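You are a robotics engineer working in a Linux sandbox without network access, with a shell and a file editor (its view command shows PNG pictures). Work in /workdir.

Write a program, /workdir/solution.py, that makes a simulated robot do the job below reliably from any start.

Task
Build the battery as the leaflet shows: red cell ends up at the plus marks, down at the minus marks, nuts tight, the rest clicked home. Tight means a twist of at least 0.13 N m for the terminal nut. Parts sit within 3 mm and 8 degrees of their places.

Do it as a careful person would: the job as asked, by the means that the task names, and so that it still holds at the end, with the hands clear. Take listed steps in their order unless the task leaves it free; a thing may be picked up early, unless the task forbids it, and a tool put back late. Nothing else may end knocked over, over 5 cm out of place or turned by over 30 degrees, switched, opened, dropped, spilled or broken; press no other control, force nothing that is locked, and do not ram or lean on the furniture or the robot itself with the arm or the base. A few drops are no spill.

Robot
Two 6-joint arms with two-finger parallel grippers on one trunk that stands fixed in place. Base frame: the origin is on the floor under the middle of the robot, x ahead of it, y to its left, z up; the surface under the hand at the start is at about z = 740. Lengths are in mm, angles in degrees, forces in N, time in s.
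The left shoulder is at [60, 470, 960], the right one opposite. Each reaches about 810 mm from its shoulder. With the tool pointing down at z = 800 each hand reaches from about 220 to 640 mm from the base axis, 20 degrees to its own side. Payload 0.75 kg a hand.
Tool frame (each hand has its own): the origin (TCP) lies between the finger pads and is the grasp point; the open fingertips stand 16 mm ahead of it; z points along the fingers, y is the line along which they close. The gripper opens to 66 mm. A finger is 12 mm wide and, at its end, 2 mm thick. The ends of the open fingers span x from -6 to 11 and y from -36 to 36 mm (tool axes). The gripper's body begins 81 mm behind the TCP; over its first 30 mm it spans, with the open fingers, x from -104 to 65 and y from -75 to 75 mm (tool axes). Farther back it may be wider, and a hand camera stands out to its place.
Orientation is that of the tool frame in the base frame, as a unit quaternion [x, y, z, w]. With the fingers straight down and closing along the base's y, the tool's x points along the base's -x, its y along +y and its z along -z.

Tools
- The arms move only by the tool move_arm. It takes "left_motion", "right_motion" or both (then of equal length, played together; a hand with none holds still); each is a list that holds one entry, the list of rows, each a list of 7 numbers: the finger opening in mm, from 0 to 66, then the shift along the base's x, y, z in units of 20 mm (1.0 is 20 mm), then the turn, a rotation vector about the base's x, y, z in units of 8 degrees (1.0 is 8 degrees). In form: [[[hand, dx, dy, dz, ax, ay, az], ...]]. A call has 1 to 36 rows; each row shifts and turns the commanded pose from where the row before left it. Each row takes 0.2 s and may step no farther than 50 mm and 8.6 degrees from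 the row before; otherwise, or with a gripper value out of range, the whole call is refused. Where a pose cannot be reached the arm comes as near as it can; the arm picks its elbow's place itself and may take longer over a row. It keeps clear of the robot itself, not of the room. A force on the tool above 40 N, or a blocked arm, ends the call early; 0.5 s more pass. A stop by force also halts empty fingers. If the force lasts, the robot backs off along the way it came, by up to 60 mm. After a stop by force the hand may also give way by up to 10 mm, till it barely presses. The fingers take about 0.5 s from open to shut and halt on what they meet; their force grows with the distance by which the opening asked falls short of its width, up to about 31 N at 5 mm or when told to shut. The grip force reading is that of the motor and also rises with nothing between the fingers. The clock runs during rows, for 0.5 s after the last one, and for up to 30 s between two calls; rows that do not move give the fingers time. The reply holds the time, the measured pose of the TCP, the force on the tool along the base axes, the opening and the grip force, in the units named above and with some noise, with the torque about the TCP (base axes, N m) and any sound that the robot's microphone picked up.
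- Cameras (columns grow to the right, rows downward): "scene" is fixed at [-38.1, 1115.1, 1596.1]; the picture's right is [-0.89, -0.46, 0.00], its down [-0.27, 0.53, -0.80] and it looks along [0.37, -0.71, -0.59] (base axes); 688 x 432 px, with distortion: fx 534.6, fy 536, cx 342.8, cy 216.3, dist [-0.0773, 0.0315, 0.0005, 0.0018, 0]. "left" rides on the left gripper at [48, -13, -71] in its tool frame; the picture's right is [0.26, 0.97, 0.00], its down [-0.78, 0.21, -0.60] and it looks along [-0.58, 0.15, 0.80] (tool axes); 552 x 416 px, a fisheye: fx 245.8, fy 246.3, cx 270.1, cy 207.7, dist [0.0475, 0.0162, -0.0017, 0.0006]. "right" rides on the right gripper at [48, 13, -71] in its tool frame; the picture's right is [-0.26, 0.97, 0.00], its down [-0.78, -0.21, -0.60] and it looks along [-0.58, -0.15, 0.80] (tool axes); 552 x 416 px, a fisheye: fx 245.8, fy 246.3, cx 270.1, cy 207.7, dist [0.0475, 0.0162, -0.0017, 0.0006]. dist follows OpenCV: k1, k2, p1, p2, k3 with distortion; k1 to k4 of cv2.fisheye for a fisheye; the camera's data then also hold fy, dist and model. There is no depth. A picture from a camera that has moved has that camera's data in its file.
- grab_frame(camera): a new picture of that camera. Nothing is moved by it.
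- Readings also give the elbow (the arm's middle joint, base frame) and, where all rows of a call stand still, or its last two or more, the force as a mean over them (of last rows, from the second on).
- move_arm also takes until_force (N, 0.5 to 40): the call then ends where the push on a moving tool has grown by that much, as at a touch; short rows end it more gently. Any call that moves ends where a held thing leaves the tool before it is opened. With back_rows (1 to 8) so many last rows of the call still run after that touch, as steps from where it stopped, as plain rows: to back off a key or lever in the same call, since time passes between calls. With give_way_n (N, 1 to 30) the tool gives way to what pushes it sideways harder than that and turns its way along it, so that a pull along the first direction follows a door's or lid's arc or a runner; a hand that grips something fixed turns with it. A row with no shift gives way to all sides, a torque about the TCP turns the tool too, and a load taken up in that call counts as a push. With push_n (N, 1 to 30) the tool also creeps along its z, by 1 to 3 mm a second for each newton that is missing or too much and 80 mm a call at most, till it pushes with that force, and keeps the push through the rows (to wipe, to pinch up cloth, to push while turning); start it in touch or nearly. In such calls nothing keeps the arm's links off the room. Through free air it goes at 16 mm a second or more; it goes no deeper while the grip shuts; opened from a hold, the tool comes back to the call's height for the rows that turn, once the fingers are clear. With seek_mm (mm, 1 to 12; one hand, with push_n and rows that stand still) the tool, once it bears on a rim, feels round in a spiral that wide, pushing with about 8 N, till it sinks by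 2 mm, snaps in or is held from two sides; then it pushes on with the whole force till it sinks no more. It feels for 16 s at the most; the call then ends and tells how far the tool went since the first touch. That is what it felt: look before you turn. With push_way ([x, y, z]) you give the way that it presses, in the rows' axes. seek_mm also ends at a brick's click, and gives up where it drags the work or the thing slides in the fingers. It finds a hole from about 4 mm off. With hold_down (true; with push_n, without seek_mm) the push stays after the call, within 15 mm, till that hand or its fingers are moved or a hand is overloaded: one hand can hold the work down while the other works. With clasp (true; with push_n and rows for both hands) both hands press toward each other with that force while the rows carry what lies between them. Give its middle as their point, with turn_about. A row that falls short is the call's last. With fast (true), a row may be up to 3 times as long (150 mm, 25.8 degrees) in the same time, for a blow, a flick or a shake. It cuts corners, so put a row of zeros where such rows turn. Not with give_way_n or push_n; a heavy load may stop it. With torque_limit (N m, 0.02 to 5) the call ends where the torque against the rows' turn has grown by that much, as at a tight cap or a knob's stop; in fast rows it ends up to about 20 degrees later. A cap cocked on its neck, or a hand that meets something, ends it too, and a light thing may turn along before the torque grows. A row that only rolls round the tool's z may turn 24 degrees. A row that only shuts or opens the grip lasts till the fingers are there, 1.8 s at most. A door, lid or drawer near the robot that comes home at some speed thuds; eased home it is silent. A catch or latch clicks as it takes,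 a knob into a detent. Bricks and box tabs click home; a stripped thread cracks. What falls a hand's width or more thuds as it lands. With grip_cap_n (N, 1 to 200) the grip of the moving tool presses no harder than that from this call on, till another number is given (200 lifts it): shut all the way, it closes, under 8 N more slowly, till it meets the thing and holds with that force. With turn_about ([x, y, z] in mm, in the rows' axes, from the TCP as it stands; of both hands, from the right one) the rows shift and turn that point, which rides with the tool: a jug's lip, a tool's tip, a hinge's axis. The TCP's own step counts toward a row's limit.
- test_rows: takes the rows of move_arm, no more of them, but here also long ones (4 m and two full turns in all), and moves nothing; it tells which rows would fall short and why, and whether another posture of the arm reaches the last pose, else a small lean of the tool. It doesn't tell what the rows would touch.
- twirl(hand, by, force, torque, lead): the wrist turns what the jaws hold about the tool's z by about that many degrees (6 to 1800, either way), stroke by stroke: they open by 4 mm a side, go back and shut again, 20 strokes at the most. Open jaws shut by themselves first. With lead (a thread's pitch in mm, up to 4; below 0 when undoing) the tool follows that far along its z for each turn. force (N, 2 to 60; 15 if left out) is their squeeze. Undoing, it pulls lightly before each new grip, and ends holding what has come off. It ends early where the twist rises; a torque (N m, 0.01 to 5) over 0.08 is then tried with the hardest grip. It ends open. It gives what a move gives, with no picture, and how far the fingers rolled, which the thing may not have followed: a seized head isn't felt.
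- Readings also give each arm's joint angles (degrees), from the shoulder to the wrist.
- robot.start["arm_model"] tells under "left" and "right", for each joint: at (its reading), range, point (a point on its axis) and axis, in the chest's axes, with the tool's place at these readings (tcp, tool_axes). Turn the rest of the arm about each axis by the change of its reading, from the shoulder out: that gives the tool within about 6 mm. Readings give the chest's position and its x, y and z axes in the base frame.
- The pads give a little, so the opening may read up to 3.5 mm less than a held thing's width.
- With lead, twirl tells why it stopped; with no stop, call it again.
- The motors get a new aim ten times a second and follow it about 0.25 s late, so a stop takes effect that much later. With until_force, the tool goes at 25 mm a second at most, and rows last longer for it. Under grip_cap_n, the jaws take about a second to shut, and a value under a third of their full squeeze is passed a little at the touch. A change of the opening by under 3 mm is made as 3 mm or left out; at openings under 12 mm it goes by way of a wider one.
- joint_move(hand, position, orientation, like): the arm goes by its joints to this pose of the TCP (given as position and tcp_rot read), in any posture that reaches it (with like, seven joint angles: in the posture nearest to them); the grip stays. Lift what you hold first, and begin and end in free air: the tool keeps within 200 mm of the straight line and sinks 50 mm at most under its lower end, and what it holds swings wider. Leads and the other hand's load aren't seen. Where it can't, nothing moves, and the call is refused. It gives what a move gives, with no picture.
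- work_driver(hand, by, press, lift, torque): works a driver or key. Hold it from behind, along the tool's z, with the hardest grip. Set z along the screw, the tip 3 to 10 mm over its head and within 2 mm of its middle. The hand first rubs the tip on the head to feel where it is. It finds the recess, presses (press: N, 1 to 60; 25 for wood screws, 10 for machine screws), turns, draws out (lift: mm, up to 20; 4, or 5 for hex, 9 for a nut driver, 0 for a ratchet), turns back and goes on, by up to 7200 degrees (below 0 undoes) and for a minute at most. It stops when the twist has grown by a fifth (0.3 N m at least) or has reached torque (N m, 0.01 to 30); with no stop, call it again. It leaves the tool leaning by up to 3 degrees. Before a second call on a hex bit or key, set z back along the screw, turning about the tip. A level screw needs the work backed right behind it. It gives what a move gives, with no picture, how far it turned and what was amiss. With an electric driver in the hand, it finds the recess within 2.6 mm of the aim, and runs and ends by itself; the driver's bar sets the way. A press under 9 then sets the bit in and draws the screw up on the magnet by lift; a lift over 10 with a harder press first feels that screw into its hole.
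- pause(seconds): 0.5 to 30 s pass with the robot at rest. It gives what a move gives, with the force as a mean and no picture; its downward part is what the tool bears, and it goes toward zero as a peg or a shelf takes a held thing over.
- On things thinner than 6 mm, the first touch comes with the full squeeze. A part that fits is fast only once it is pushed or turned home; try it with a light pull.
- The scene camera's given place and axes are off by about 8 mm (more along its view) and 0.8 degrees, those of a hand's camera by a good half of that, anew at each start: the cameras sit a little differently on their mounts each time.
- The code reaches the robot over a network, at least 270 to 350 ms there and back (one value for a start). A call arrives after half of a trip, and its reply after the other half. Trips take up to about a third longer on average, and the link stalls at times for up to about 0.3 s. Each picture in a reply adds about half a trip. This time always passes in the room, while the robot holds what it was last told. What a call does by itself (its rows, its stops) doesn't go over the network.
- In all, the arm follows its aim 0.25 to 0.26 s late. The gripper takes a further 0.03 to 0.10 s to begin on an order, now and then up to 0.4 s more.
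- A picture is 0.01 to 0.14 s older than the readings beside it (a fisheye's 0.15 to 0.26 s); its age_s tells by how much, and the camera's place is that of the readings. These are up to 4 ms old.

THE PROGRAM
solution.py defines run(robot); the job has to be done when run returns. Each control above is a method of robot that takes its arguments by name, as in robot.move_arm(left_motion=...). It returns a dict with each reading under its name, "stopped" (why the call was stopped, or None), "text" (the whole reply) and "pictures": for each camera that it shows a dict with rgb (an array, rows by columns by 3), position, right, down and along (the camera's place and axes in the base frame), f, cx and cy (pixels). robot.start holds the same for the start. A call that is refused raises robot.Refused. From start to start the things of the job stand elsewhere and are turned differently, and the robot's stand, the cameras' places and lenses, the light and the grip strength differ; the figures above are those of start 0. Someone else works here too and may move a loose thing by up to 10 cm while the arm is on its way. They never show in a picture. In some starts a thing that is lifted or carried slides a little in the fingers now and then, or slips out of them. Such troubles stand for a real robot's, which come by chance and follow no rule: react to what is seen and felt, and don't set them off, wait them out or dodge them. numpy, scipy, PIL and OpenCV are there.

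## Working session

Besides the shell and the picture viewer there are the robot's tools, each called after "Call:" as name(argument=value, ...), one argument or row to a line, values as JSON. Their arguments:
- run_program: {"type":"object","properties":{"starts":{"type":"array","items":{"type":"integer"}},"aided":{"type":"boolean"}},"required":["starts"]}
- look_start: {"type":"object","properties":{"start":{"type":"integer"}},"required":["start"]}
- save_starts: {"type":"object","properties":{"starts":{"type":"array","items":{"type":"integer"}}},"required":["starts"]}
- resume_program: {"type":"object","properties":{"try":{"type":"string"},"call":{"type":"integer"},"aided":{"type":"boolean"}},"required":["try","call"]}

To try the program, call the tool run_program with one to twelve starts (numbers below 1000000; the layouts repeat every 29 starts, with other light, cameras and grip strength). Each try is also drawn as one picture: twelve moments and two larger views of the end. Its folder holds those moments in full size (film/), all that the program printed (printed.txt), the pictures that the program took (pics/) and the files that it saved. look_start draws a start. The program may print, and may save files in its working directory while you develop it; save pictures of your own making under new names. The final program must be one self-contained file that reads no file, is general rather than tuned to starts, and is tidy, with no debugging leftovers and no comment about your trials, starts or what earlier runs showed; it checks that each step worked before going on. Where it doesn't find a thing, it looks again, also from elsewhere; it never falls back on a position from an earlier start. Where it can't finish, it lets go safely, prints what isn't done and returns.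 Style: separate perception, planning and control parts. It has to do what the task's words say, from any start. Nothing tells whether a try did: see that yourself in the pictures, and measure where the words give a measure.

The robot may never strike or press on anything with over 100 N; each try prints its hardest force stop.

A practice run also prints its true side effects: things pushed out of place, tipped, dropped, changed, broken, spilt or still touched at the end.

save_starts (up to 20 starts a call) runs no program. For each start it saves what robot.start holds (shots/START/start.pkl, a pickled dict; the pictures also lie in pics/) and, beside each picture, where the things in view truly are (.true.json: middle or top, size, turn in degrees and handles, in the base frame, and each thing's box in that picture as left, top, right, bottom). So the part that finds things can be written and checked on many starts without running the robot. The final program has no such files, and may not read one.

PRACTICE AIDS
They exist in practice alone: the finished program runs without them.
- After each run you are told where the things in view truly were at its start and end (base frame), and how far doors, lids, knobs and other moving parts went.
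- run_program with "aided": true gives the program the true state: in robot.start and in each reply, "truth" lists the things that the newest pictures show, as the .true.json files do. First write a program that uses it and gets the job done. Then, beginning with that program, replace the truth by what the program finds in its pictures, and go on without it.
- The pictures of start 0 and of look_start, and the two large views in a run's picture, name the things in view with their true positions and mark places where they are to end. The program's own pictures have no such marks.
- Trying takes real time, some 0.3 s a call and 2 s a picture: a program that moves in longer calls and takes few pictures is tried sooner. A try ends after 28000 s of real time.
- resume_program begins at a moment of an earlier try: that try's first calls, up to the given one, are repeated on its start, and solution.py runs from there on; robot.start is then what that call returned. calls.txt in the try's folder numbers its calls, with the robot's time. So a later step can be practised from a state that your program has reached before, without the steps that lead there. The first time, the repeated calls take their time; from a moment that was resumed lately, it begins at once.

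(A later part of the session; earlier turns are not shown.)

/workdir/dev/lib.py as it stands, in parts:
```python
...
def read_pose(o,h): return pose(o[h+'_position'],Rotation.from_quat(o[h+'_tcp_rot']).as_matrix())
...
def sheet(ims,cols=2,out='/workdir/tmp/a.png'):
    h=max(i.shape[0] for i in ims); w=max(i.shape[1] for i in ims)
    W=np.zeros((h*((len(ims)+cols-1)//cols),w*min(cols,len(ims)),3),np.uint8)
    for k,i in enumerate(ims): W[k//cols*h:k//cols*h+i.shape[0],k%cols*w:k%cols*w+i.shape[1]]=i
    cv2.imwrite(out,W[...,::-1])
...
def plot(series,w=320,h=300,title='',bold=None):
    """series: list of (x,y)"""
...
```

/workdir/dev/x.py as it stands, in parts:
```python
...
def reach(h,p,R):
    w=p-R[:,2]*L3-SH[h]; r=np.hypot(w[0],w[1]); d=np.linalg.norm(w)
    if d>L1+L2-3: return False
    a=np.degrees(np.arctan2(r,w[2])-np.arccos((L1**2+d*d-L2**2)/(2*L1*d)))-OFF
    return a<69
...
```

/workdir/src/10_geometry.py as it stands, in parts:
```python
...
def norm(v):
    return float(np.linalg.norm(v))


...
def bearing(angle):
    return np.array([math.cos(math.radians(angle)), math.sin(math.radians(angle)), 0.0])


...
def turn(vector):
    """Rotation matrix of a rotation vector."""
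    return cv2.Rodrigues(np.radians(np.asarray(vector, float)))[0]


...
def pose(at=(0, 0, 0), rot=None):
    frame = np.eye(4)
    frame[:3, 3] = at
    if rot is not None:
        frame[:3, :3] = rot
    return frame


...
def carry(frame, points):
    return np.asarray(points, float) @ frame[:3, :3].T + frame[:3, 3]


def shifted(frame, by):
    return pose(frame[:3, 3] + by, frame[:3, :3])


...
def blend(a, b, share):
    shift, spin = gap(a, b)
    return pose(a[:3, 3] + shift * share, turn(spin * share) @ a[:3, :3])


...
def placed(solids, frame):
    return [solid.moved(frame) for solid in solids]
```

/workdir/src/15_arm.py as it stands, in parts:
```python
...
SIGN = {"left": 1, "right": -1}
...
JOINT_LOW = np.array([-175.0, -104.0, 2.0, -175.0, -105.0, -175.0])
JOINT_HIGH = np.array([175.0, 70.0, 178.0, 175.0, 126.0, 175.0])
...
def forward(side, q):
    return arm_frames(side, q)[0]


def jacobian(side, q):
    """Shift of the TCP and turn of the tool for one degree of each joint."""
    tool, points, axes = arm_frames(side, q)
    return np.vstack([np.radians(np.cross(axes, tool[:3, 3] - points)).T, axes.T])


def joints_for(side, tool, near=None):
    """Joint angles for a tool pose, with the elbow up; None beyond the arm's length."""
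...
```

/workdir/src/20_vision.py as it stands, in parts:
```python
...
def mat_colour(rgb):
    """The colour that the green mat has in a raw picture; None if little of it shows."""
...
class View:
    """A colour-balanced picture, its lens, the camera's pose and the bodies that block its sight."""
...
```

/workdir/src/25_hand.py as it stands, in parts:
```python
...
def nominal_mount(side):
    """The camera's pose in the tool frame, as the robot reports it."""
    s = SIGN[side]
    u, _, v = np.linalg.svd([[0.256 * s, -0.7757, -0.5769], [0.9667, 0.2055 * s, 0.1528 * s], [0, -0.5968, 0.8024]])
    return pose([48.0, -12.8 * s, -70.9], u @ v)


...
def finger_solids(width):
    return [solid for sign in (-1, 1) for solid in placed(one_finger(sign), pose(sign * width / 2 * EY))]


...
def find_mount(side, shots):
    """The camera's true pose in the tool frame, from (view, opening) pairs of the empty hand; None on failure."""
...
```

View /workdir/tmp/a.png

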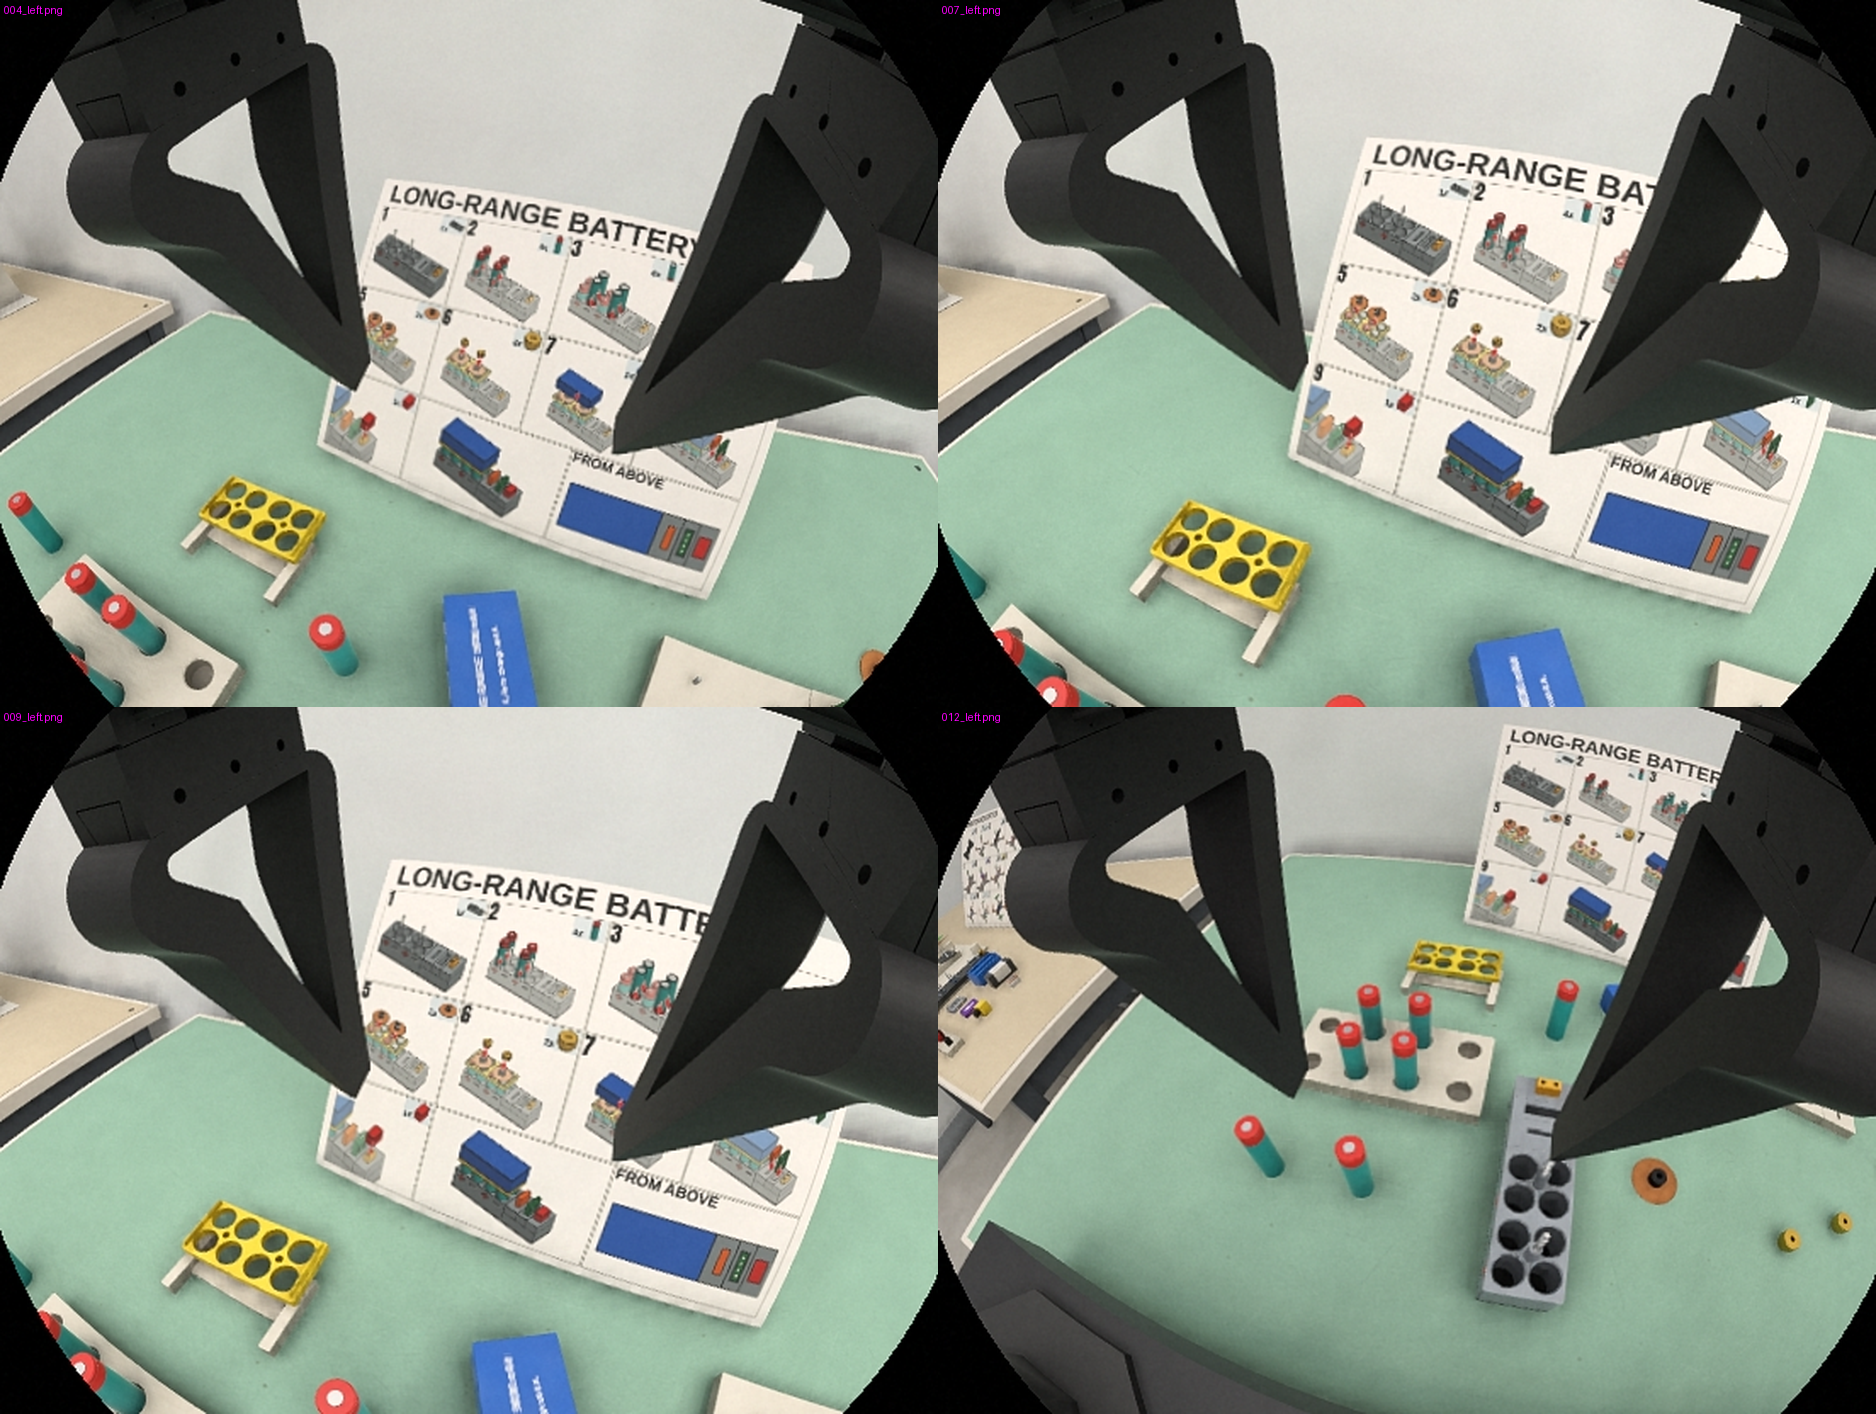

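```bash
cd /workdir; cat > tmp/k1.py <<'E'
import sys; sys.path.insert(0,'/workdir/dev')
from lib import *
D=pickle.load(open('runs/008_start19/hyst.pkl','rb'))
print(D[0][2])
h='left'; R=[]
for j,qc,o,p in D:
    q=joints_for(h,read_pose(o,h),qc); J=jacobian(h,q)
    w=np.r_[np.array(o[h+'_force'])*1e-3*180/np.pi,o[h+'_moment']]
    R.append(np.r_[j,qc-q,J.T@w,q])
R=np.array(R); ims=[]
for j in range(6):
    m=R[:,0]==j
    k=np.polyfit(R[m,1+j],R[m,7+j],1); print(j,k, 'slack range',R[m,1+j].min(),R[m,1+j].max())
    ims.append(plot([(R[m,1+j],R[m,7+j]),(R[~m,1+j],R[~m,7+j])],bold=0,title='j%d tau vs slack'%j))
sheet(ims,3)
for s in range(0,29,7):
    o=pickle.load(open(f'shots/{s}/start.pkl','rb')); print(o['chest position'],o['left_position'],o['right_position'])
E
python tmp/k1.py
```

```text
{'stopped': None, 't': 8.8, 'left_position': [308.0, 25.6, 870.1], 'left_tcp_rot': [0.706, 0.708, -0.006, -0.017], 'left_force': [-3.6, 7.2, 1.0], 'left_moment': [0.08, -0.01, 0.03], 'left_grip_width': 65.9, 'left_gripper_force': 0.0, 'left_joint angles': [60.4, 37.4, 0.0, 70.5, 1.2, 73.8, -29.9], 'left_elbow': [174.1, 270.0, 1162.0], 'right_position': [298.3, -331.1, 954.3], 'right_tcp_rot': [0.001, 1.0, 0.004, -0.003], 'right_force': [2.3, 2.7, -0.7], 'right_moment': [-0.1, 0.03, -0.07], 'right_grip_width': 65.9, 'right_gripper_force': 0.0, 'right_joint angles': [29.8, -11.8, 0.0, 123.6, 0.6, 68.2, 29.6], 'right_elbow': [58.2, -470.9, 1266.0], "left joints allow a turn about the tool's z of": [140.0, -200.0], 'chest position': [-0.1, 0.1, 960.1], 'chest axes': [[1.0, 0.0, 0.0], [0.0, 1.0, 0.0], [0.0, 0.0, 1.0]], 'pictures': {}}
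0 [-0.32 -0.18] slack range -0.97917704531298 -0.052268452038987334
1 [-0.67 -0.24] slack range -1.4261351556054649 0.3863280772966675
2 [-3.2  -0.72] slack range -0.6884414719179404 0.4206133431674175
3 [-0.31  0.39] slack range 0.9479068535064528 1.7512938113381153
4 [-1.46 -1.94] slack range -1.9218931396534913 -0.70677224671158
5 [-0.18 -0.14] slack range -1.4924775004902244 -0.22127289721697707
[0.1, 0.1, 960.2] [383.3, 317.0, 1077.5] [349.1, -35.7, 962.1]
[-0.0, -0.0, 960.0] [366.8, 201.2, 1034.2] [326.2, -134.8, 1008.4]
[0.2, -0.1, 959.9] [426.1, 288.3, 1008.4] [285.9, -30.3, 1050.7]
[-0.3, 0.1, 959.9] [332.7, 119.7, 1015.4] [302.1, -184.1, 1079.7]
[-0.0, 0.1, 960.0] [301.2, 187.2, 1090.4] [341.5, -85.2, 963.5]
```

View /workdir/tmp/a.png

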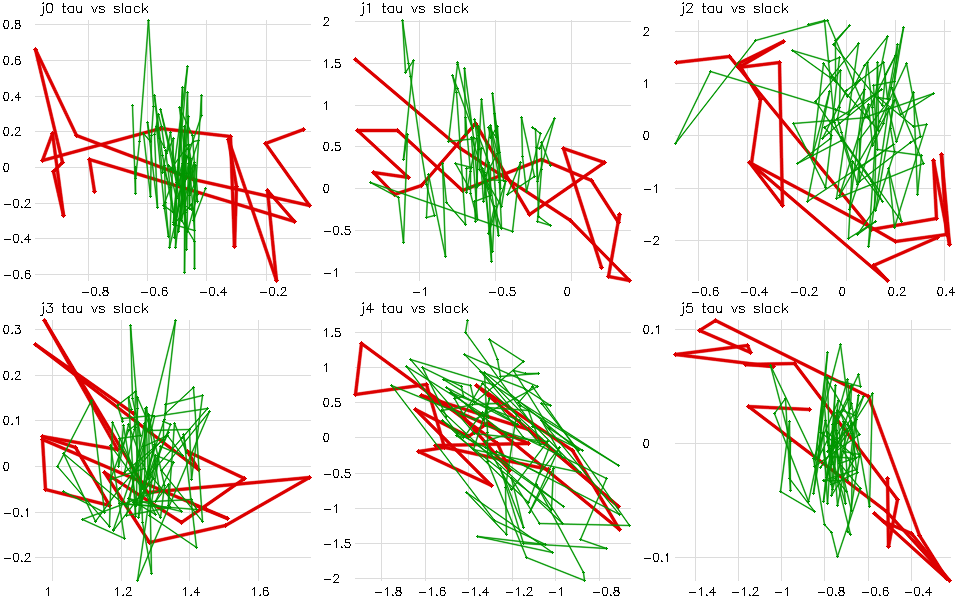

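```bash
cd /workdir; cat > src/60_arm_control.py <<'E'
# ======================================================================================
# CONTROL 1: the arms
# ======================================================================================

ROW_SHIFT, ROW_TURN, MOST_ROWS = 20.0, 8.0, 36
FRICTION = np.array([0.3, 0.65, 0.35, 0.15, 0.3, 0.4])


class Trouble(Exception):
    """A step did not work."""


class Arm:
    """One arm. Poses given to it and taken from it are true ones: the motors' offsets are allowed for.

    Each joint rests short of its command by its sag and, against the way it last went, by its friction.
    """

    def __init__(self, rig, side):
        self.rig, self.side = rig, side
        self.mount, self.mat = nominal_mount(side), None
        self.offsets, self.sag, self.friction = np.zeros(6), np.zeros(6), FRICTION.copy()
        self.opening = OPEN
        self.read(rig.reply)
        self.aim = self.reading

    def read(self, reply):
        def value(name):
            return np.array(reply[f"{self.side}_{name}"], float)

        self.reading = pose(value("position"), Rotation.from_quat(value("tcp_rot")).as_matrix())
        flip = -SIGN[self.side]
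        told = value("joint angles")[[0, 1, 3, 4, 5, 6]] * [flip, 1, 1, flip, 1, flip]
        solved = joints_for(self.side, self.reading, told)
        self.motors = told if solved is None or np.abs(solved - told).max() > 1.5 else solved
        self.width = float(value("grip_width"))
        self.force = value("mean force" if f"{self.side}_mean force" in reply else "force")
        self.moment = value("moment")

    @property
    def joints(self):
        return self.motors + self.offsets

    @property
    def tool(self):
        return forward(self.side, self.joints)

    def slack(self):
        """By how much each joint's command lies beyond its reading."""
        commanded = joints_for(self.side, self.aim, self.motors)
        return self.sag.copy() if commanded is None else commanded - self.motors

    def commands(self, path):
        """Commanded poses that make the joints follow a path in spite of sag and friction."""
        lead, last, poses = np.clip(self.slack() - self.sag, -self.friction, self.friction), self.joints, []
        for q in path:
            moving = np.abs(q - last) > 0.04
            lead = np.where(moving, np.sign(q - last) * self.friction, lead)
            last = np.where(moving, q, last)
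            poses.append(forward(self.side, q - self.offsets + self.sag + lead))
        return poses

    def rows(self, poses, still):
        rows, last = [], self.aim
        for frame in poses:
            shift, spin = gap(last, frame)
            count = max(1, math.ceil(norm(shift) / 49), math.ceil(norm(spin) / 8.5))
            rows += [[self.opening, *(shift / count / ROW_SHIFT), *(spin / count / ROW_TURN)]] * count
            last = frame
        rows += [[self.opening] + [0] * 6] * still
        return [[float(x) for x in row] for row in rows]

    def send(self, poses, still=0, **options):
        """Plays the commanded poses; tells whether they all ran."""
        rows = self.rows(poses, still)
        calls = math.ceil(len(rows) / MOST_ROWS)
        for part in np.array_split(np.array(rows), calls):
            reply = self.rig.call("move_arm", **{f"{self.side}_motion": [part.tolist()]}, **options)
            if reply["stopped"] or "out of reach" in reply["text"]:
                self.aim = self.reading
                return False
        self.aim = poses[-1] if poses else self.aim
        return True

    def follow(self, path, free=True, still=0, **options):
        """Goes along a joint path; in free air it learns the sag from where the joints come to rest."""
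        before = self.joints
        done = self.send(self.commands(path), still, **options)
        if done and free:
            steps = np.diff([before, *path], axis=0)
            way = np.sign(steps[-1] + 0.3 * steps[-2:].sum(0))
            went = (self.joints - before) * way > 0.15
            went |= np.abs(self.joints - before) > 3
            slack = self.slack()
            self.sag = np.where(went, slack - way * self.friction,
                                np.clip(self.sag, slack - self.friction, slack + self.friction))
        return done

    def line_to(self, target, step=30.0):
        path = straight_path(self.side, self.joints, target, step)
        if path is None:
            raise Trouble(f"the {self.side} arm cannot reach its aim")
        return path

    def miss(self, target, point=(0, 0, 0)):
        """How far a point of the tool lies, and how much it is turned, from where the target has it."""
        tool = self.tool
        return norm(carry(target, point) - carry(tool, point)), norm(gap(tool, target)[1])

    def settle(self, target, within=0.6, point=(0, 0, 0), tries=5):
        """Goes straight to a pose in free air and corrects what the joints leave over."""
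        for _ in range(tries):
            if not self.follow(self.line_to(target)):
                return False
            off, turned = self.miss(target, point)
            if off < within and turned < within:
                break
        return True

    def grip(self, opening, **options):
        self.opening = float(np.clip(opening, 0, OPEN))
        self.send([], 1, **options)
        return self.width

    def look(self, blinds=True):
        picture = self.rig.robot.grab_frame(camera=self.side)["pictures"][self.side]
        mat = mat_colour(picture["rgb"])
        if mat is not None:
            self.mat = mat if self.mat is None else 0.7 * self.mat + 0.3 * mat
        tool = self.tool
        return View(picture, tool @ self.mount, MAT_COLOUR if self.mat is None else self.mat,
                    placed(finger_solids(self.width), tool) if blinds else ())

    def sync(self):
        """Sets the commanded pose to a known one: the present reading."""
        frame = self.reading
        self.rig.call("joint_move", hand=self.side, position=frame[:3, 3].tolist(),
                      orientation=Rotation.from_matrix(frame[:3, :3]).as_quat().tolist())
        self.aim = frame

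    def calibrate(self):
        shots = []
        for opening in (22, 45, OPEN):
            self.opening = opening
            self.send([], 3)
            shots.append((self.look(), self.width))
        mount = find_mount(self.side, shots)
        if mount is not None:
            self.mount = mount
        return mount is not None


class Rig:
    """The robot with its two arms and its last reply."""

    def __init__(self, robot):
        self.robot, self.reply = robot, robot.start
        self.arms = {side: Arm(self, side) for side in SIDES}

    def call(self, name, **arguments):
        self.reply = getattr(self.robot, name)(**arguments)
        for arm in self.arms.values():
            arm.read(self.reply)
        return self.reply
E
cat >> src/15_arm.py <<'E'
def within_limits(q):
    return q is not None and bool(((q > JOINT_LOW) & (q < JOINT_HIGH)).all())


def straight_path(side, q, target, step=30.0):
    """Joint angles along the straight way of the tool to a pose; None where it leaves the arm's reach."""
    start, path = forward(side, q), []
    shift, spin = gap(start, target)
    count = max(1, math.ceil(norm(shift) / step), math.ceil(norm(spin) / 7.0))
    for k in range(count):
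        q = joints_for(side, blend(start, target, (k + 1) / count), q)
        if q is None:
            return None
        path.append(q)
    return path


def joint_path(side, q, goal, step=40.0):
    """Joint angles along the straight way in joint space, close enough for one row each."""
    fine = [forward(side, q + (goal - q) * share) for share in np.linspace(0, 1, 9)]
    gaps = [gap(a, b) for a, b in zip(fine, fine[1:])]
    count = math.ceil(8 * max(max(norm(shift) / step, norm(spin) / 7.5) for shift, spin in gaps) + 1e-6)
    return [q + (goal - q) * (k + 1) / count for k in range(count)]


E
cat > dev/ex.py <<'E'
"""logging for experiments"""
from lib import *
import lib
def extra(o):
    return [l for l in o['text'].split('\n') if not l.startswith(('left_','right_','chest','t:','left joints','right joints'))]
class Spy:
    def __init__(s,robot,verbose=False):
        s.r=robot; s.start=robot.start; s.Refused=robot.Refused; s.n=0; s.verbose=verbose; s.pics=0; s.t0=time.time(); s.truth=robot.start.get('truth')
    def __getattr__(s,name):
        f=getattr(s.r,name)
        def g(**k):
            o=f(**k); s.n+=1
            if 'truth' in o: s.truth=o['truth']
            if name=='grab_frame': s.pics+=1; s.last_pic=o['pictures']
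            elif extra(o) or o['stopped'] or s.verbose: print('   #%d'%s.n,name,o.get('t'),o['stopped'],extra(o))
            return o
        return g
def begin(robot):
    sys.stdout=open('log.txt','w',buffering=1); return Spy(robot)
def go(arm,T,step=40):
    return arm.follow(joint_path(arm.side,arm.joints,joints_for(arm.side,T,arm.joints),step))
def Rz(a): return turn(EZ*a)
def Ry(a): return turn(EY*a)
def Rx(a): return turn(EX*a)
def show(arm,T=None,tag=''):
    e=gap(T,arm.tool) if T is not None else ''
    print(tag,arm.side[0],'p',arm.tool[:3,3].round(1),*e,'F',arm.force,'M',arm.moment,'w',arm.width,'slack',arm.slack())
E
cat > solution.py <<'E'
import sys; sys.path.insert(0,'/workdir/dev')
from ex import *
def run(robot):
    r=begin(robot); rig=Rig(r); L,R=rig.arms['left'],rig.arms['right']
    for a in (L,R):
        show(a); a.sync(); show(a,tag='synced'); print(a.calibrate(),a.mount[:3,3])
    rng=np.random.default_rng(1)
    for a in (R,L):
        s=SIGN[a.side]
        for k in range(5):
            T=pose([rng.uniform(250,400),s*rng.uniform(20,400),rng.uniform(870,920)],Rz(rng.uniform(-130,130))@DOWN)
            go(a,T); show(a,T,'go'); print('    sag',a.sag)
            for i in range(3):
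                a.follow(a.line_to(T)); show(a,T,'  fix')
            T=shifted(T,rng.normal(0,1.5,3))
            for i in range(2):
                a.follow(a.line_to(T)); show(a,T,'  small')
        go(a,pose([300,s*450,950],DOWN))
    print(time.time()-r.t0,r.n)
    a=R; a.grip(0); T=pose([300,-470,775],DOWN); go(a,shifted(T,50*EZ)); a.settle(T)
    for k in range(14):
        T=shifted(T,-3*EZ); a.follow(a.line_to(T),False,3); show(a,T,'down')
        if a.force[2]>25: break
    a.follow(a.line_to(pose([300,-470,800],DOWN)))
    print(time.time()-r.t0,r.n)
E
```

```text
(no output)
```

Call:
run_program(
  starts=[0,19],
  aided=true,
)

```text
start 0: the program ran to its end; ended at 130 s after 91 calls; force stops 0; side effects: none; picture: runs/009_start0/film.png
truly, at the start (base frame, mm): battery housing middle [363.0, 224.0, 786.0], turned 1.0 degrees; battery cell middle [334.0, 442.0, 775.0], turned -61.0 degrees; battery cell middle [444.0, 400.0, 779.0], turned -90.0 degrees; battery cell middle [444.0, 350.0, 779.0], turned -90.0 degrees; battery cell middle [340.0, 360.0, 775.0], turned 100.0 degrees; battery cell middle [505.0, 535.0, 775.0], turned 25.0 degrees; battery cell middle [496.0, 400.0, 779.0], turned -90.0 degrees; battery cell middle [496.0, 350.0, 779.0], turned -90.0 degrees; battery cell middle [557.0, 213.0, 775.0], turned -99.0 degrees; cell spacer middle [638.0, 341.0, 759.0], turned 91.0 degrees; copper contact disc middle [399.0, 109.0, 746.0], turned -145.0 degrees; copper contact disc middle [622.0, -243.0, 746.0], turned -76.0 degrees; terminal nut middle [353.0, -29.0, 747.0], turned -117.0 degrees; terminal nut middle [376.0, -106.0, 747.0], turned 106.0 degrees; battery cover middle [583.0, 112.0, 755.0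], turned 22.0 degrees; balance board middle [571.0, -166.0, 762.0], turned -106.0 degrees
truly, at the end (base frame, mm): battery housing middle [363.0, 224.0, 786.0], turned 1.0 degrees; battery cell middle [334.0, 442.0, 775.0], turned -61.0 degrees; battery cell middle [444.0, 400.0, 779.0], turned -90.0 degrees; battery cell middle [444.0, 350.0, 779.0], turned -90.0 degrees; battery cell middle [340.0, 360.0, 775.0], turned 100.0 degrees; battery cell middle [505.0, 535.0, 775.0], turned 25.0 degrees; battery cell middle [496.0, 400.0, 779.0], turned -90.0 degrees; battery cell middle [496.0, 350.0, 779.0], turned -90.0 degrees; battery cell middle [557.0, 213.0, 775.0], turned -99.0 degrees; cell spacer middle [638.0, 341.0, 759.0], turned 91.0 degrees; copper contact disc middle [399.0, 109.0, 746.0], turned -145.0 degrees; copper contact disc middle [622.0, -243.0, 746.0], turned -76.0 degrees; terminal nut middle [353.0, -29.0, 747.0], turned -117.0 degrees; terminal nut middle [376.0, -106.0, 747.0], turned 106.0 degrees; battery cover middle [583.0, 112.0, 755.0], turned 22.0 degrees; balance board middle [571.0, -166.0, 762.0], turned -106.0 degrees

start 19: the program ran to its end; ended at 130 s after 92 calls; force stops 0; side effects: none; picture: runs/009_start19/film.png
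truly, at the start (base frame, mm): battery housing middle [320.0, 21.0, 786.0], turned -171.0 degrees; battery cell middle [230.0, 344.0, 775.0], turned -54.0 degrees; battery cell middle [344.0, 250.0, 775.0], turned -168.0 degrees; battery cell middle [348.0, 130.0, 775.0], turned -74.0 degrees; battery cell middle [506.0, -17.0, 775.0], turned -142.0 degrees; battery cell middle [504.0, 346.0, 779.0], turned -90.0 degrees; battery cell middle [504.0, 296.0, 779.0], turned -90.0 degrees; battery cell middle [504.0, 246.0, 779.0], turned -90.0 degrees; battery cell middle [504.0, 196.0, 779.0], turned -90.0 degrees; cell spacer middle [603.0, 34.0, 746.0], turned 66.0 degrees; copper contact disc middle [566.0, -464.0, 746.0], turned -6.0 degrees; copper contact disc middle [244.0, -89.0, 746.0], turned -132.0 degrees; terminal nut middle [441.0, -138.0, 761.0], turned -29.0 degrees; terminal nut middle [397.0, -251.0, 747.0], turned 151.0 degrees; battery cover middle [598.0, -118.0, 755.0], turned -59.0 degrees; balance board middle [494.0, -292.0, 762.0], turned -86.0 degrees
truly, at the end (base frame, mm): battery housing middle [320.0, 21.0, 786.0], turned -171.0 degrees; battery cell middle [230.0, 344.0, 775.0], turned -54.0 degrees; battery cell middle [344.0, 250.0, 775.0], turned -168.0 degrees; battery cell middle [348.0, 130.0, 775.0], turned -74.0 degrees; battery cell middle [506.0, -17.0, 775.0], turned -142.0 degrees; battery cell middle [504.0, 346.0, 779.0], turned -90.0 degrees; battery cell middle [504.0, 296.0, 779.0], turned -90.0 degrees; battery cell middle [504.0, 246.0, 779.0], turned -90.0 degrees; battery cell middle [504.0, 196.0, 779.0], turned -90.0 degrees; cell spacer middle [603.0, 34.0, 746.0], turned 66.0 degrees; copper contact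 disc middle [566.0, -464.0, 746.0], turned -6.0 degrees; copper contact disc middle [244.0, -89.0, 746.0], turned -132.0 degrees; terminal nut middle [441.0, -138.0, 761.0], turned -29.0 degrees; terminal nut middle [397.0, -251.0, 747.0], turned 151.0 degrees; battery cover middle [598.0, -118.0, 755.0], turned -59.0 degrees; balance board middle [494.0, -292.0, 762.0], turned -86.0 degrees
```

```bash
cd /workdir; ls runs | tail -2; cat runs/009_start0/log.txt | cut -c1-175 | head -60;  tail -22 runs/009_start0/log.txt| cut -c1-190
```

```text
009_start0
009_start19
 l p [ 383.3  317.  1077.5] F [ 1.1  0.1 -0.2] M [-0.02  0.01 -0.02] w 65.9 slack [0. 0. 0. 0. 0. 0.]
synced l p [ 383.   316.7 1075.3] F [ 0.1 -0.3  2.6] M [0.02 0.02 0.03] w 65.9 slack [ 0.01 -0.26 -0.11  0.09 -0.09  0.02]
True [ 53.59 -12.44 -74.74]
 r p [349.  -35.8 962.3] F [-1.38 -2.15 -0.64] M [ 0.05 -0.03  0.03] w 65.9 slack [-0.    0.04 -0.03 -0.   -0.01 -0.  ]
synced r p [348.9 -36.1 957.1] F [1.3 0.8 3.4] M [0.   0.02 0.04] w 65.9 slack [ 0.02 -0.49 -0.15 -0.03  0.06  0.02]
True [ 52.73  11.56 -70.73]
go r p [ 325.5 -383.7  874.6] [-1.27 -2.52 -2.61] [-0.37  0.5   0.26] F [ 4.2  1.3 -0.5] M [-0.05  0.06 -0.04] w 65.6 slack [-0.03 -1.01  0.14  0.1  -0.32 -0.02]
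    sag [ 0.27 -0.36 -0.21  0.25 -0.02  0.38]
  fix r p [ 325.1 -380.1  877.3] [-1.67  1.08  0.09] [ 0.1  -0.06 -0.5 ] F [ 1.  -0.3 -2.6] M [-0.05  0.06  0.07] w 65.6 slack [ 0.3  -0.73 -0.86  0.31 -0.2   0.07]
  fix r p [ 324.8 -382.8  873.7] [-1.97 -1.62 -3.51] [-0.13  0.89  0.42] F [-4.9 -1.2 -1.6] M [ 0.09 -0.05 -0.1 ] w 65.6 slack [ 0.   -0.02 -1.02 -0.19  0.15  0.11]
  fix r p [ 328.3 -380.8  879.3] [1.53 0.38 2.09] [-0.07 -0.77 -0.15] F [-0.5 -0.3 -3. ] M [-0.03  0.02  0.04] w 65.6 slack [ 0.41 -0.9  -1.02  0.21 -0.17  0.32]
  small r p [ 326.3 -379.9  873.7] [-1.83  0.61 -2.7 ] [-0.09  0.73  0.01] F [-4.8 -1.3 -0.5] M [ 0.02 -0.07  0.  ] w 65.6 slack [-0.32 -0.13 -1.05  0.32  0.26 -0.49]
  small r p [ 331.  -380.3  880.3] [2.87 0.21 3.9 ] [ 0.38 -0.91  0.17] F [ 0.4  0.8 -3. ] M [ 0.05 -0.03 -0.03] w 65.6 slack [-0.13 -0.81 -0.85 -0.08 -0.17 -0.06]
go r p [ 307.  -230.5  865.8] [-4.38 -1.65 -5.58] [-1.17  0.75  0.1 ] F [-3.4 -3.3  0.6] M [-0.03  0.05  0.03] w 65.6 slack [-0.01 -0.22 -1.16  0.31  0.1   0.12]
    sag [-0.31 -0.87 -0.81  0.46 -0.2  -0.28]
  fix r p [ 314.7 -227.3  872.4] [3.32 1.55 1.02] [ 0.79 -0.17  0.1 ] F [-0.6  0.  -4.1] M [-0.05  0.06  0.01] w 65.6 slack [-0.16 -1.59 -0.83  0.04 -0.1   0.21]
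  fix r p [ 311.6 -228.6  873.1] [0.22 0.25 1.72] [-0.19 -0.12 -0.5 ] F [ 4.1  3.4 -0.6] M [ 0.09 -0.03  0.04] w 65.6 slack [ 0.31 -1.47  0.11  0.01  0.1   0.22]
  fix r p [ 311.3 -227.9  870.2] [-0.08  0.95 -1.18] [ 0.16 -0.03  0.1 ] F [-0.5  0.7  3. ] M [-0.09  0.04 -0.02] w 65.6 slack [-0.36 -0.32  0.05  0.2  -0.15 -0.49]
  small r p [ 312.2 -231.8  872.2] [ 0.   -1.85  1.07] [-0.25 -0.03  0.16] F [ 3.4  4.4 -2. ] M [ 0.07 -0.07 -0.05] w 65.6 slack [-0.26 -1.39 -0.04  0.15  0.14 -0.37]
  small r p [ 311.4 -228.8  868.4] [-0.8   1.15 -2.73] [ 0.16  0.38 -0.31] F [-1.5 -3.   1. ] M [-0.09  0.03  0.1 ] w 65.6 slack [ 0.33 -0.52 -0.67 -0.02 -0.16  0.39]
go r p [ 294.6 -195.6  876.7] [-0.88 -3.27 -0.  ] [-0.53  0.24  0.59] F [-2.4 -4.8 -0.3] M [ 0.04 -0.07  0.04] w 65.6 slack [ 0.48 -0.35 -0.93 -0.12 -0.04  1.01]
    sag [ 0.18 -1.   -0.58  0.03 -0.34  0.61]
  fix r p [ 295.8 -190.2  877.1] [0.32 2.13 0.4 ] [ 0.26 -0.41 -0.58] F [-2.3 -3.2  0.2] M [-0.08  0.04  0.05] w 65.6 slack [ 0.22 -0.34 -0.85  0.36 -0.26  0.07]
  fix r p [ 294.8 -193.1  876.6] [-0.68 -0.77 -0.1 ] [-0.17  0.27 -0.1 ] F [0.  2.1 1.5] M [ 0.04 -0.08 -0.04] w 65.6 slack [-0.33 -0.36 -0.14  0.25  0.04 -0.72]
  fix r p [ 296.  -191.7  875.5] [ 0.52  0.63 -1.2 ] [ 0.4  -0.32  0.59] F [1.9 1.5 1.2] M [-0.01  0.05 -0.07] w 65.6 slack [ 0.27 -0.34 -0.46 -0.07  0.25 -0.11]
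  small r p [ 293.1 -193.9  879.6] [-1.21 -1.19  2.89] [-0.17  0.27  0.12] F [-0.4 -0.4 -3.8] M [ 0.03 -0.01  0.07] w 65.6 slack [ 0.3  -1.23 -1.08 -0.18  0.06  0.3 ]
  small r p [ 295.6 -191.2  875.9] [ 1.29  1.51 -0.81] [ 0.17 -0.27  0.01] F [-0.1  0.3  2.3] M [-0.07  0.01  0.02] w 65.6 slack [ 0.25 -0.17 -0.3  -0.07 -0.15  0.19]
go r p [ 291.9 -204.5  921. ] [-0.16 -0.13  1.96] [0.11 0.2  0.12] F [ 1.1  0.9 -3.7] M [ 0.03 -0.08 -0.05] w 65.6 slack [-0.18 -1.29 -0.82 -0.02  0.04 -0.26]
    sag [ 0.12 -0.64 -0.47 -0.17 -0.26  0.14]
  fix r p [ 294.4 -203.8  918.8] [ 2.34  0.57 -0.24] [ 0.28 -0.43  0.07] F [1.5 0.1 2.8] M [-0.02  0.09  0.01] w 65.6 slack [ 0.57 -0.05 -0.09 -0.16 -0.04  0.69]
  fix r p [ 288.8 -204.6  919.6] [-3.26 -0.23  0.56] [-0.5   0.29  0.22] F [ 3.4  3.3 -1.9] M [ 0.04 -0.03  0.03] w 65.6 slack [ 0.13 -1.25 -0.11  0.26 -0.08  0.42]
  fix r p [ 294.2 -205.1  918.4] [ 2.14 -0.73 -0.64] [ 0.35 -0.07 -0.29] F [0.2 0.  1.8] M [ 0.01  0.06 -0.03] w 65.6 slack [-0.03  0.04 -0.22  0.05 -0.24 -0.13]
  small r p [ 287.9 -204.9  919.5] [-1.33 -0.27  1.1 ] [-0.31 -0.08 -0.19] F [ 3.6  3.9 -0.9] M [0.07 0.   0.08] w 65.6 slack [ 0.28 -1.08 -0.07  0.05 -0.    0.05]
  small r p [ 289.8 -204.7  916.3] [ 0.57 -0.07 -2.1 ] [-0.26  0.02  0.38] F [-0.1  0.9  2.7] M [-0.06  0.05 -0.04] w 65.6 slack [-0.33 -0.14 -0.05  0.53 -0.47 -0.46]
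   #39 move_arm 54.5 None ['right hand out of reach, approached as far as the arm can: row 12 (row 12: joint 6 at its end (1 is at the shoulder); short by 3.0 mm and 2.0 degre
go r p [ 297.  -322.7  911.2] [22.9  65.87 15.4 ] [  0.73  -0.32 -53.77] F [ 3.   2.7 -0.9] M [ 0.02 -0.06 -0.06] w 65.6 slack [0. 0. 0. 0. 0. 0.]
    sag [-0.03 -0.79 -0.4   0.38 -0.17 -0.06]
   #40 move_arm 55.5 None ['right hand out of reach, approached as far as the arm can: row 1 (row 1: joint 6 at its end (1 is at the shoulder); short by 8.0 mm and 6.0 degrees
  fix r p [ 296.5 -323.6  911.7] [22.4  64.97 15.9 ] [  1.13  -0.6  -53.41] F [ 3.8  1.8 -0.2] M [-0.03  0.07 -0.07] w 65.6 slack [0. 0. 0. 0. 0. 0.]
   #41 move_arm 56.5 None ['right hand out of reach, approached as far as the arm can: row 1 (row 1: joint 6 at its end (1 is at the shoulder); short by 8.0 mm and 6.0 degrees
  fix r p [ 296.5 -323.9  911.8] [22.4  64.67 16.  ] [  0.92  -1.09 -52.69] F [ 5.3  1.8 -1.2] M [ 0.06 -0.01 -0.03] w 65.6 slack [0. 0. 0. 0. 0. 0.]
   #42 move_arm 57.5 None ['right hand out of reach, approached as far as the arm can: row 1 (row 1: joint 6 at its end (1 is at the shoulder); short by 9.0 mm and 6.0 degrees
  fix r p [ 295.5 -323.7  912.9] [21.4  64.87 17.1 ] [  1.15  -1.36 -52.47] F [ 4.5  2.2 -0.6] M [-0.02  0.08  0.01] w 65.6 slack [0. 0. 0. 0. 0. 0.]
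   #43 move_arm 58.6 None ['right hand out of reach, approached as far as the arm can: row 1 (row 1: joint 6 at its end (1 is at the shoulder); short by 9.0 mm and 6.0 degrees
  small r p [ 295.5 -323.8  913.1] [23.07 65.34 14.23] [  0.94  -1.85 -51.85] F [ 3.9  1.6 -0.1] M [0.05 0.   0.02] w 65.6 slack [0. 0. 0. 0. 0. 0.]
   #44 move_arm 59.6 None ['right hand out of reach, approached as far as the arm can: row 1 (row 1: joint 6 at its end (1 is at the shoulder); short by 8.0 mm and 6.0 degrees
  small r p [ 295.2 -323.2  913.3] [22.77 65.94 14.43] [  0.93  -1.85 -51.63] F [ 4.4  1.6 -0.6] M [0.05 0.02 0.02] w 65.6 slack [0. 0. 0. 0. 0. 0.]
go l p [381.3  36.3 880.3] [ -6.29   1.25 -16.13] [ 1.48  1.13 -0.1 ] F [-5.3  8.3  0.1] M [ 0.04  0.06 -0.07] w 65.6 slack [ 0.15 -0.51 -1.36 -0.13  0.   -0.05]
    sag [ 0.45 -1.16 -1.01  0.02  0.3   0.35]
  fix l p [390.2  36.4 893.4] [ 2.61  1.35 -3.03] [0.52 0.64 0.02] F [ 0.  -0.3 -2.5] M [-0.06 -0.07  0.05] w 65.6 slack [ 0.37 -2.81 -0.1   0.07 -0.45  0.36]
  fix l p [390.   33.4 898.2] [ 2.41 -1.65  1.77] [-0.4  -0.54  0.13] F [  8.3 -10.    0.1] M [ 0.01  0.09 -0.05] w 65.6 slack [-0.26 -2.89  1.07 -0.02 -0.82 -0.31]
  fix l p [386.   36.8 897.2] [-1.59  1.75  0.77] [ 0.01  0.11 -0.1 ] F [ 7.1 -8.5 -0.8] M [ 0.02 -0.09  0.05] w 65.6 slack [-0.27 -2.3   0.16 -0.24  0.04  0.38]
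  small l p [386.5  36.3 897.9] [-1.35  1.09  3.31] [-0.11  0.01  0.25] F [-5.   8.4 -1.9] M [-0.07  0.02 -0.04] w 65.6 slack [-0.25 -0.35 -1.1   0.14  0.03 -0.17]
  small l p [387.5  35.8 893.8] [-0.35  0.59 -0.79] [ 0.24  0.09 -0.1 ] F [-5.9  7.5  0.4] M [-0.04  0.07  0.04] w 65.6 slack [-0.23 -0.43 -1.1   0.07 -0.13  0.56]
go l p [341.8 114.2 913.8] [ 2.86 -4.64  1.81] [-0.68 -0.47  0.05] F [ 4.5 -6.5 -0.3] M [-0.04  0.03 -0.05] w 65.6 slack [ 0.39 -2.07  0.5  -0.11 -0.3  -0.15]
    sag [ 0.09 -1.42  0.15 -0.01  0.    0.25]
  fix l p [338.4 120.8 912. ] [-0.54  1.96  0.01] [ 0.46  0.12 -0.52] F [ 4.1 -6.4 -1.1] M [-0.07 -0.03  0.07] w 65.6 slack [ 0.38 -2.01  0.4  -0.06 -0.09  0.18]
  fix l p [339.4 117.8 911.4] [ 0.46 -1.04 -0.59] [-0.57 -0.24  0.28] F [-2.8  3.5  0.2] M [ 0.09 -0.04 -0.1 ] w 65.6 slack [ 0.34 -0.57 -0.64 -0.19  0.1  -0.44]
  fix l p [337.1 121.  911.1] [-1.84  2.16 -0.89] [ 0.56  0.59 -0.18] F [-3.9  5.6 -0.1] M [-0.09  0.    0.06] w 65.6 slack [ 0.3  -0.63 -0.74  0.23  0.06  0.11]
  small l p [340.1 118.1 911.5] [ 1.02 -0.79  0.27] [-0.22 -0.23  0.4 ] F [-3.   4.6 -0.6] M [-0.01  0.06 -0.06] w 65.6 slack [ 0.29 -0.63 -0.68  0.18 -0.28 -0.29]
    sag [ 0.09 -0.65 -0.5  -0.28  0.3   0.17]
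  fix l p [375.9 347.9 912.7] [-2.38  0.61 -1.13] [-0.18  0.7   0.42] F [0.2 0.1 1.3] M [ 0.   -0.03 -0.04] w 65.6 slack [ 0.18 -0.04 -0.35  0.05  0.25 -0.24]
  fix l p [380.1 346.7 912.9] [ 1.82 -0.59 -0.93] [ 0.21 -0.24 -0.04] F [-4.6  2.  -1.2] M [-0.07  0.    0.02] w 65.6 slack [-0.27 -0.36 -0.84  0.02 -0.09  0.03]
  fix l p [377.9 346.9 914.1] [-0.38 -0.39  0.27] [-0.09  0.46 -0.72] F [ 5.1 -2.2 -0.1] M [-0.02 -0.09  0.04] w 65.6 slack [ 0.27 -1.48  0.15 -0.   -0.   -0.07]
  small l p [379.4 348.  914.6] [1.59 0.63 0.36] [-0.04 -0.57  0.42] F [ 6.  -1.3 -1.3] M [-0.03  0.04 -0.02] w 65.6 slack [-0.42 -1.33  0.04  0.1  -0.09 -0.45]
  small l p [375.7 348.1 912. ] [-2.11  0.73 -2.24] [ 0.17  0.79 -0.04] F [-4.4  3.1 -1.1] M [ 0.01 -0.11  0.01] w 65.6 slack [-0.48 -0.34 -0.76 -0.05  0.11  0.18]
go l p [358.9 336.3 884.5] [ 0.91 -1.22  0.41] [ 0.16 -0.55 -0.43] F [1.4 0.  1.6] M [0.04 0.02 0.05] w 65.6 slack [-0.13 -0.26 -0.07 -0.21 -0.12  0.37]
    sag [ 0.17 -0.91 -0.42 -0.36  0.18 -0.03]
  fix l p [355.6 338.2 883.4] [-2.39  0.68 -0.69] [-0.18  0.71  0.14] F [-1.7 -0.2  0.4] M [ 0.05 -0.04  0.05] w 65.6 slack [ 0.25 -0.27 -0.23  0.04  0.06 -0.02]
  fix l p [358.3 338.1 883.8] [ 0.31  0.58 -0.29] [ 0.18 -0.14  0.3 ] F [-3.1  2.9  0.5] M [-0.03  0.06  0.  ] w 65.6 slack [-0.32 -0.28 -0.82  0.07 -0.42 -0.34]
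  fix l p [357.  336.6 884.1] [-0.99 -0.92  0.01] [ 0.05  0.25 -0.36] F [-4.5  2.3 -0.7] M [ 0.01 -0.02  0.05] w 65.6 slack [-0.14 -0.33 -0.75 -0.16 -0.09  0.24]
  small l p [361.1 337.  882.7] [ 2.76 -1.66  1.08] [-0.48 -0.64 -0.27] F [-0.3 -0.2  1.5] M [-0.01  0.08  0.01] w 65.6 slack [ 0.23 -0.21  0.07  0.37 -0.14 -0.21]
  small l p [357.3 339.3 881. ] [-1.04  0.64 -0.62] [0.25 0.53 0.3 ] F [0.4 0.6 2.4] M [-0.04 -0.03 -0.06] w 65.6 slack [-0.39 -0.42  0.19  0.35 -0.05 -0.27]
67.38111901283264 76
down r p [ 297.2 -468.7  770. ] [-2.8  1.3 -2. ] [ 0.34  0.46 -0.57] F [ 1.26 -0.82  2.23] M [0.05 0.02 0.03] w 0.0 slack [-0.13  0.91  0.74 -0.33 -3.13  0.57]
down r p [ 297.6 -469.3  767. ] [-2.4  0.7 -2. ] [ 0.11  0.46 -0.34] F [-2.11 -0.63  1.91] M [-0.02  0.06  0.12] w 0.0 slack [-0.2   0.86  0.13 -0.08 -3.17  0.26]
down r p [ 297.5 -470.1  764.3] [-2.5 -0.1 -1.7] [-0.11  0.46  0.23] F [-3.04  0.56  2.59] M [ 0.02  0.04 -0.03] w 0.0 slack [-0.78  0.94  0.11  0.49 -3.24 -0.49]
down r p [ 298.6 -470.1  761.8] [-1.4 -0.1 -1.2] [ 0.34  0.34 -0.23] F [-1.72  0.8   2.41] M [-0.02  0.06 -0.01] w 0.0 slack [-0.4   0.98  0.26 -0.39 -3.32  0.52]
down r p [ 298.6 -470.   758.4] [-1.4  0.  -1.6] [ 0.23  0.34 -0.34] F [-1.67 -1.04  2.38] M [-0.01  0.05 -0.02] w 0.0 slack [ 0.09  0.88  0.27 -0.41 -3.22  0.83]
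down r p [ 299.1 -470.2  756.6] [-0.9 -0.2 -0.4] [ 0.23  0.23 -0.34] F [-3.6  -1.77 10.69] M [-0.05  0.07 -0.03] w 0.0 slack [ 0.13  1.16  0.29 -0.43 -3.41  0.9 ]
down r p [ 299.2 -470.3  756.5] [-0.8 -0.3  2.5] [ 0.11  0.11 -0.23] F [-7.26 -1.89 27.79] M [ 0.02  0.31 -0.02] w 0.0 slack [ 0.06  1.89  0.21 -0.11 -3.94  0.65]
78.91160583496094 91
```

```bash
cd /workdir; cat > solution.py <<'E'
import sys; sys.path.insert(0,'/workdir/dev')
from ex import *
def run(robot):
    r=begin(robot); rig=Rig(r); L,R=rig.arms['left'],rig.arms['right']; out=[]
    print(time.time())
    for a in (L,R): a.sync()
    rng=np.random.default_rng(1)
    for a in (R,L):
        s=SIGN[a.side]
        for k,(rad,lean) in enumerate([(280,0),(400,0),(480,0),(550,0),(560,40),(680,40)]):
            head=-s*25
            T=pose(SHOULDER[a.side]*[1,1,0]+bearing(head)*rad+[0,0,880],Rz(head)@Ry(-lean)@DOWN@Rz(rng.uniform(-100,100)))
            q0=joints_for(a.side,T)
            a.send([forward(a.side,q) for q in joint_path(a.side,a.motors,q0)]); cur=q0
            w=np.array([1,1,-1,1,1,1.])
            for d,n in [(2.2,4),(2.5,1),(2.7,3),(-1.2,6),(-1.5,1),(-1.7,3),(-1.7,3),(2.2,1),(-1.2,1)]:
                q=q0+d*w; t=time.time()
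                a.send([forward(a.side,cur+(q-cur)*(i+1)/n) for i in range(n)]); cur=q
                out.append((a.side,rad,lean,d,n,q,a.motors,a.force,a.moment,time.time()-t))
        go(a,pose([300,s*450,950],DOWN))
    pickle.dump(out,open('fr.pkl','wb'))
    print(time.time(),time.time()-r.t0,r.n)
E
```

```text
(no output)
```

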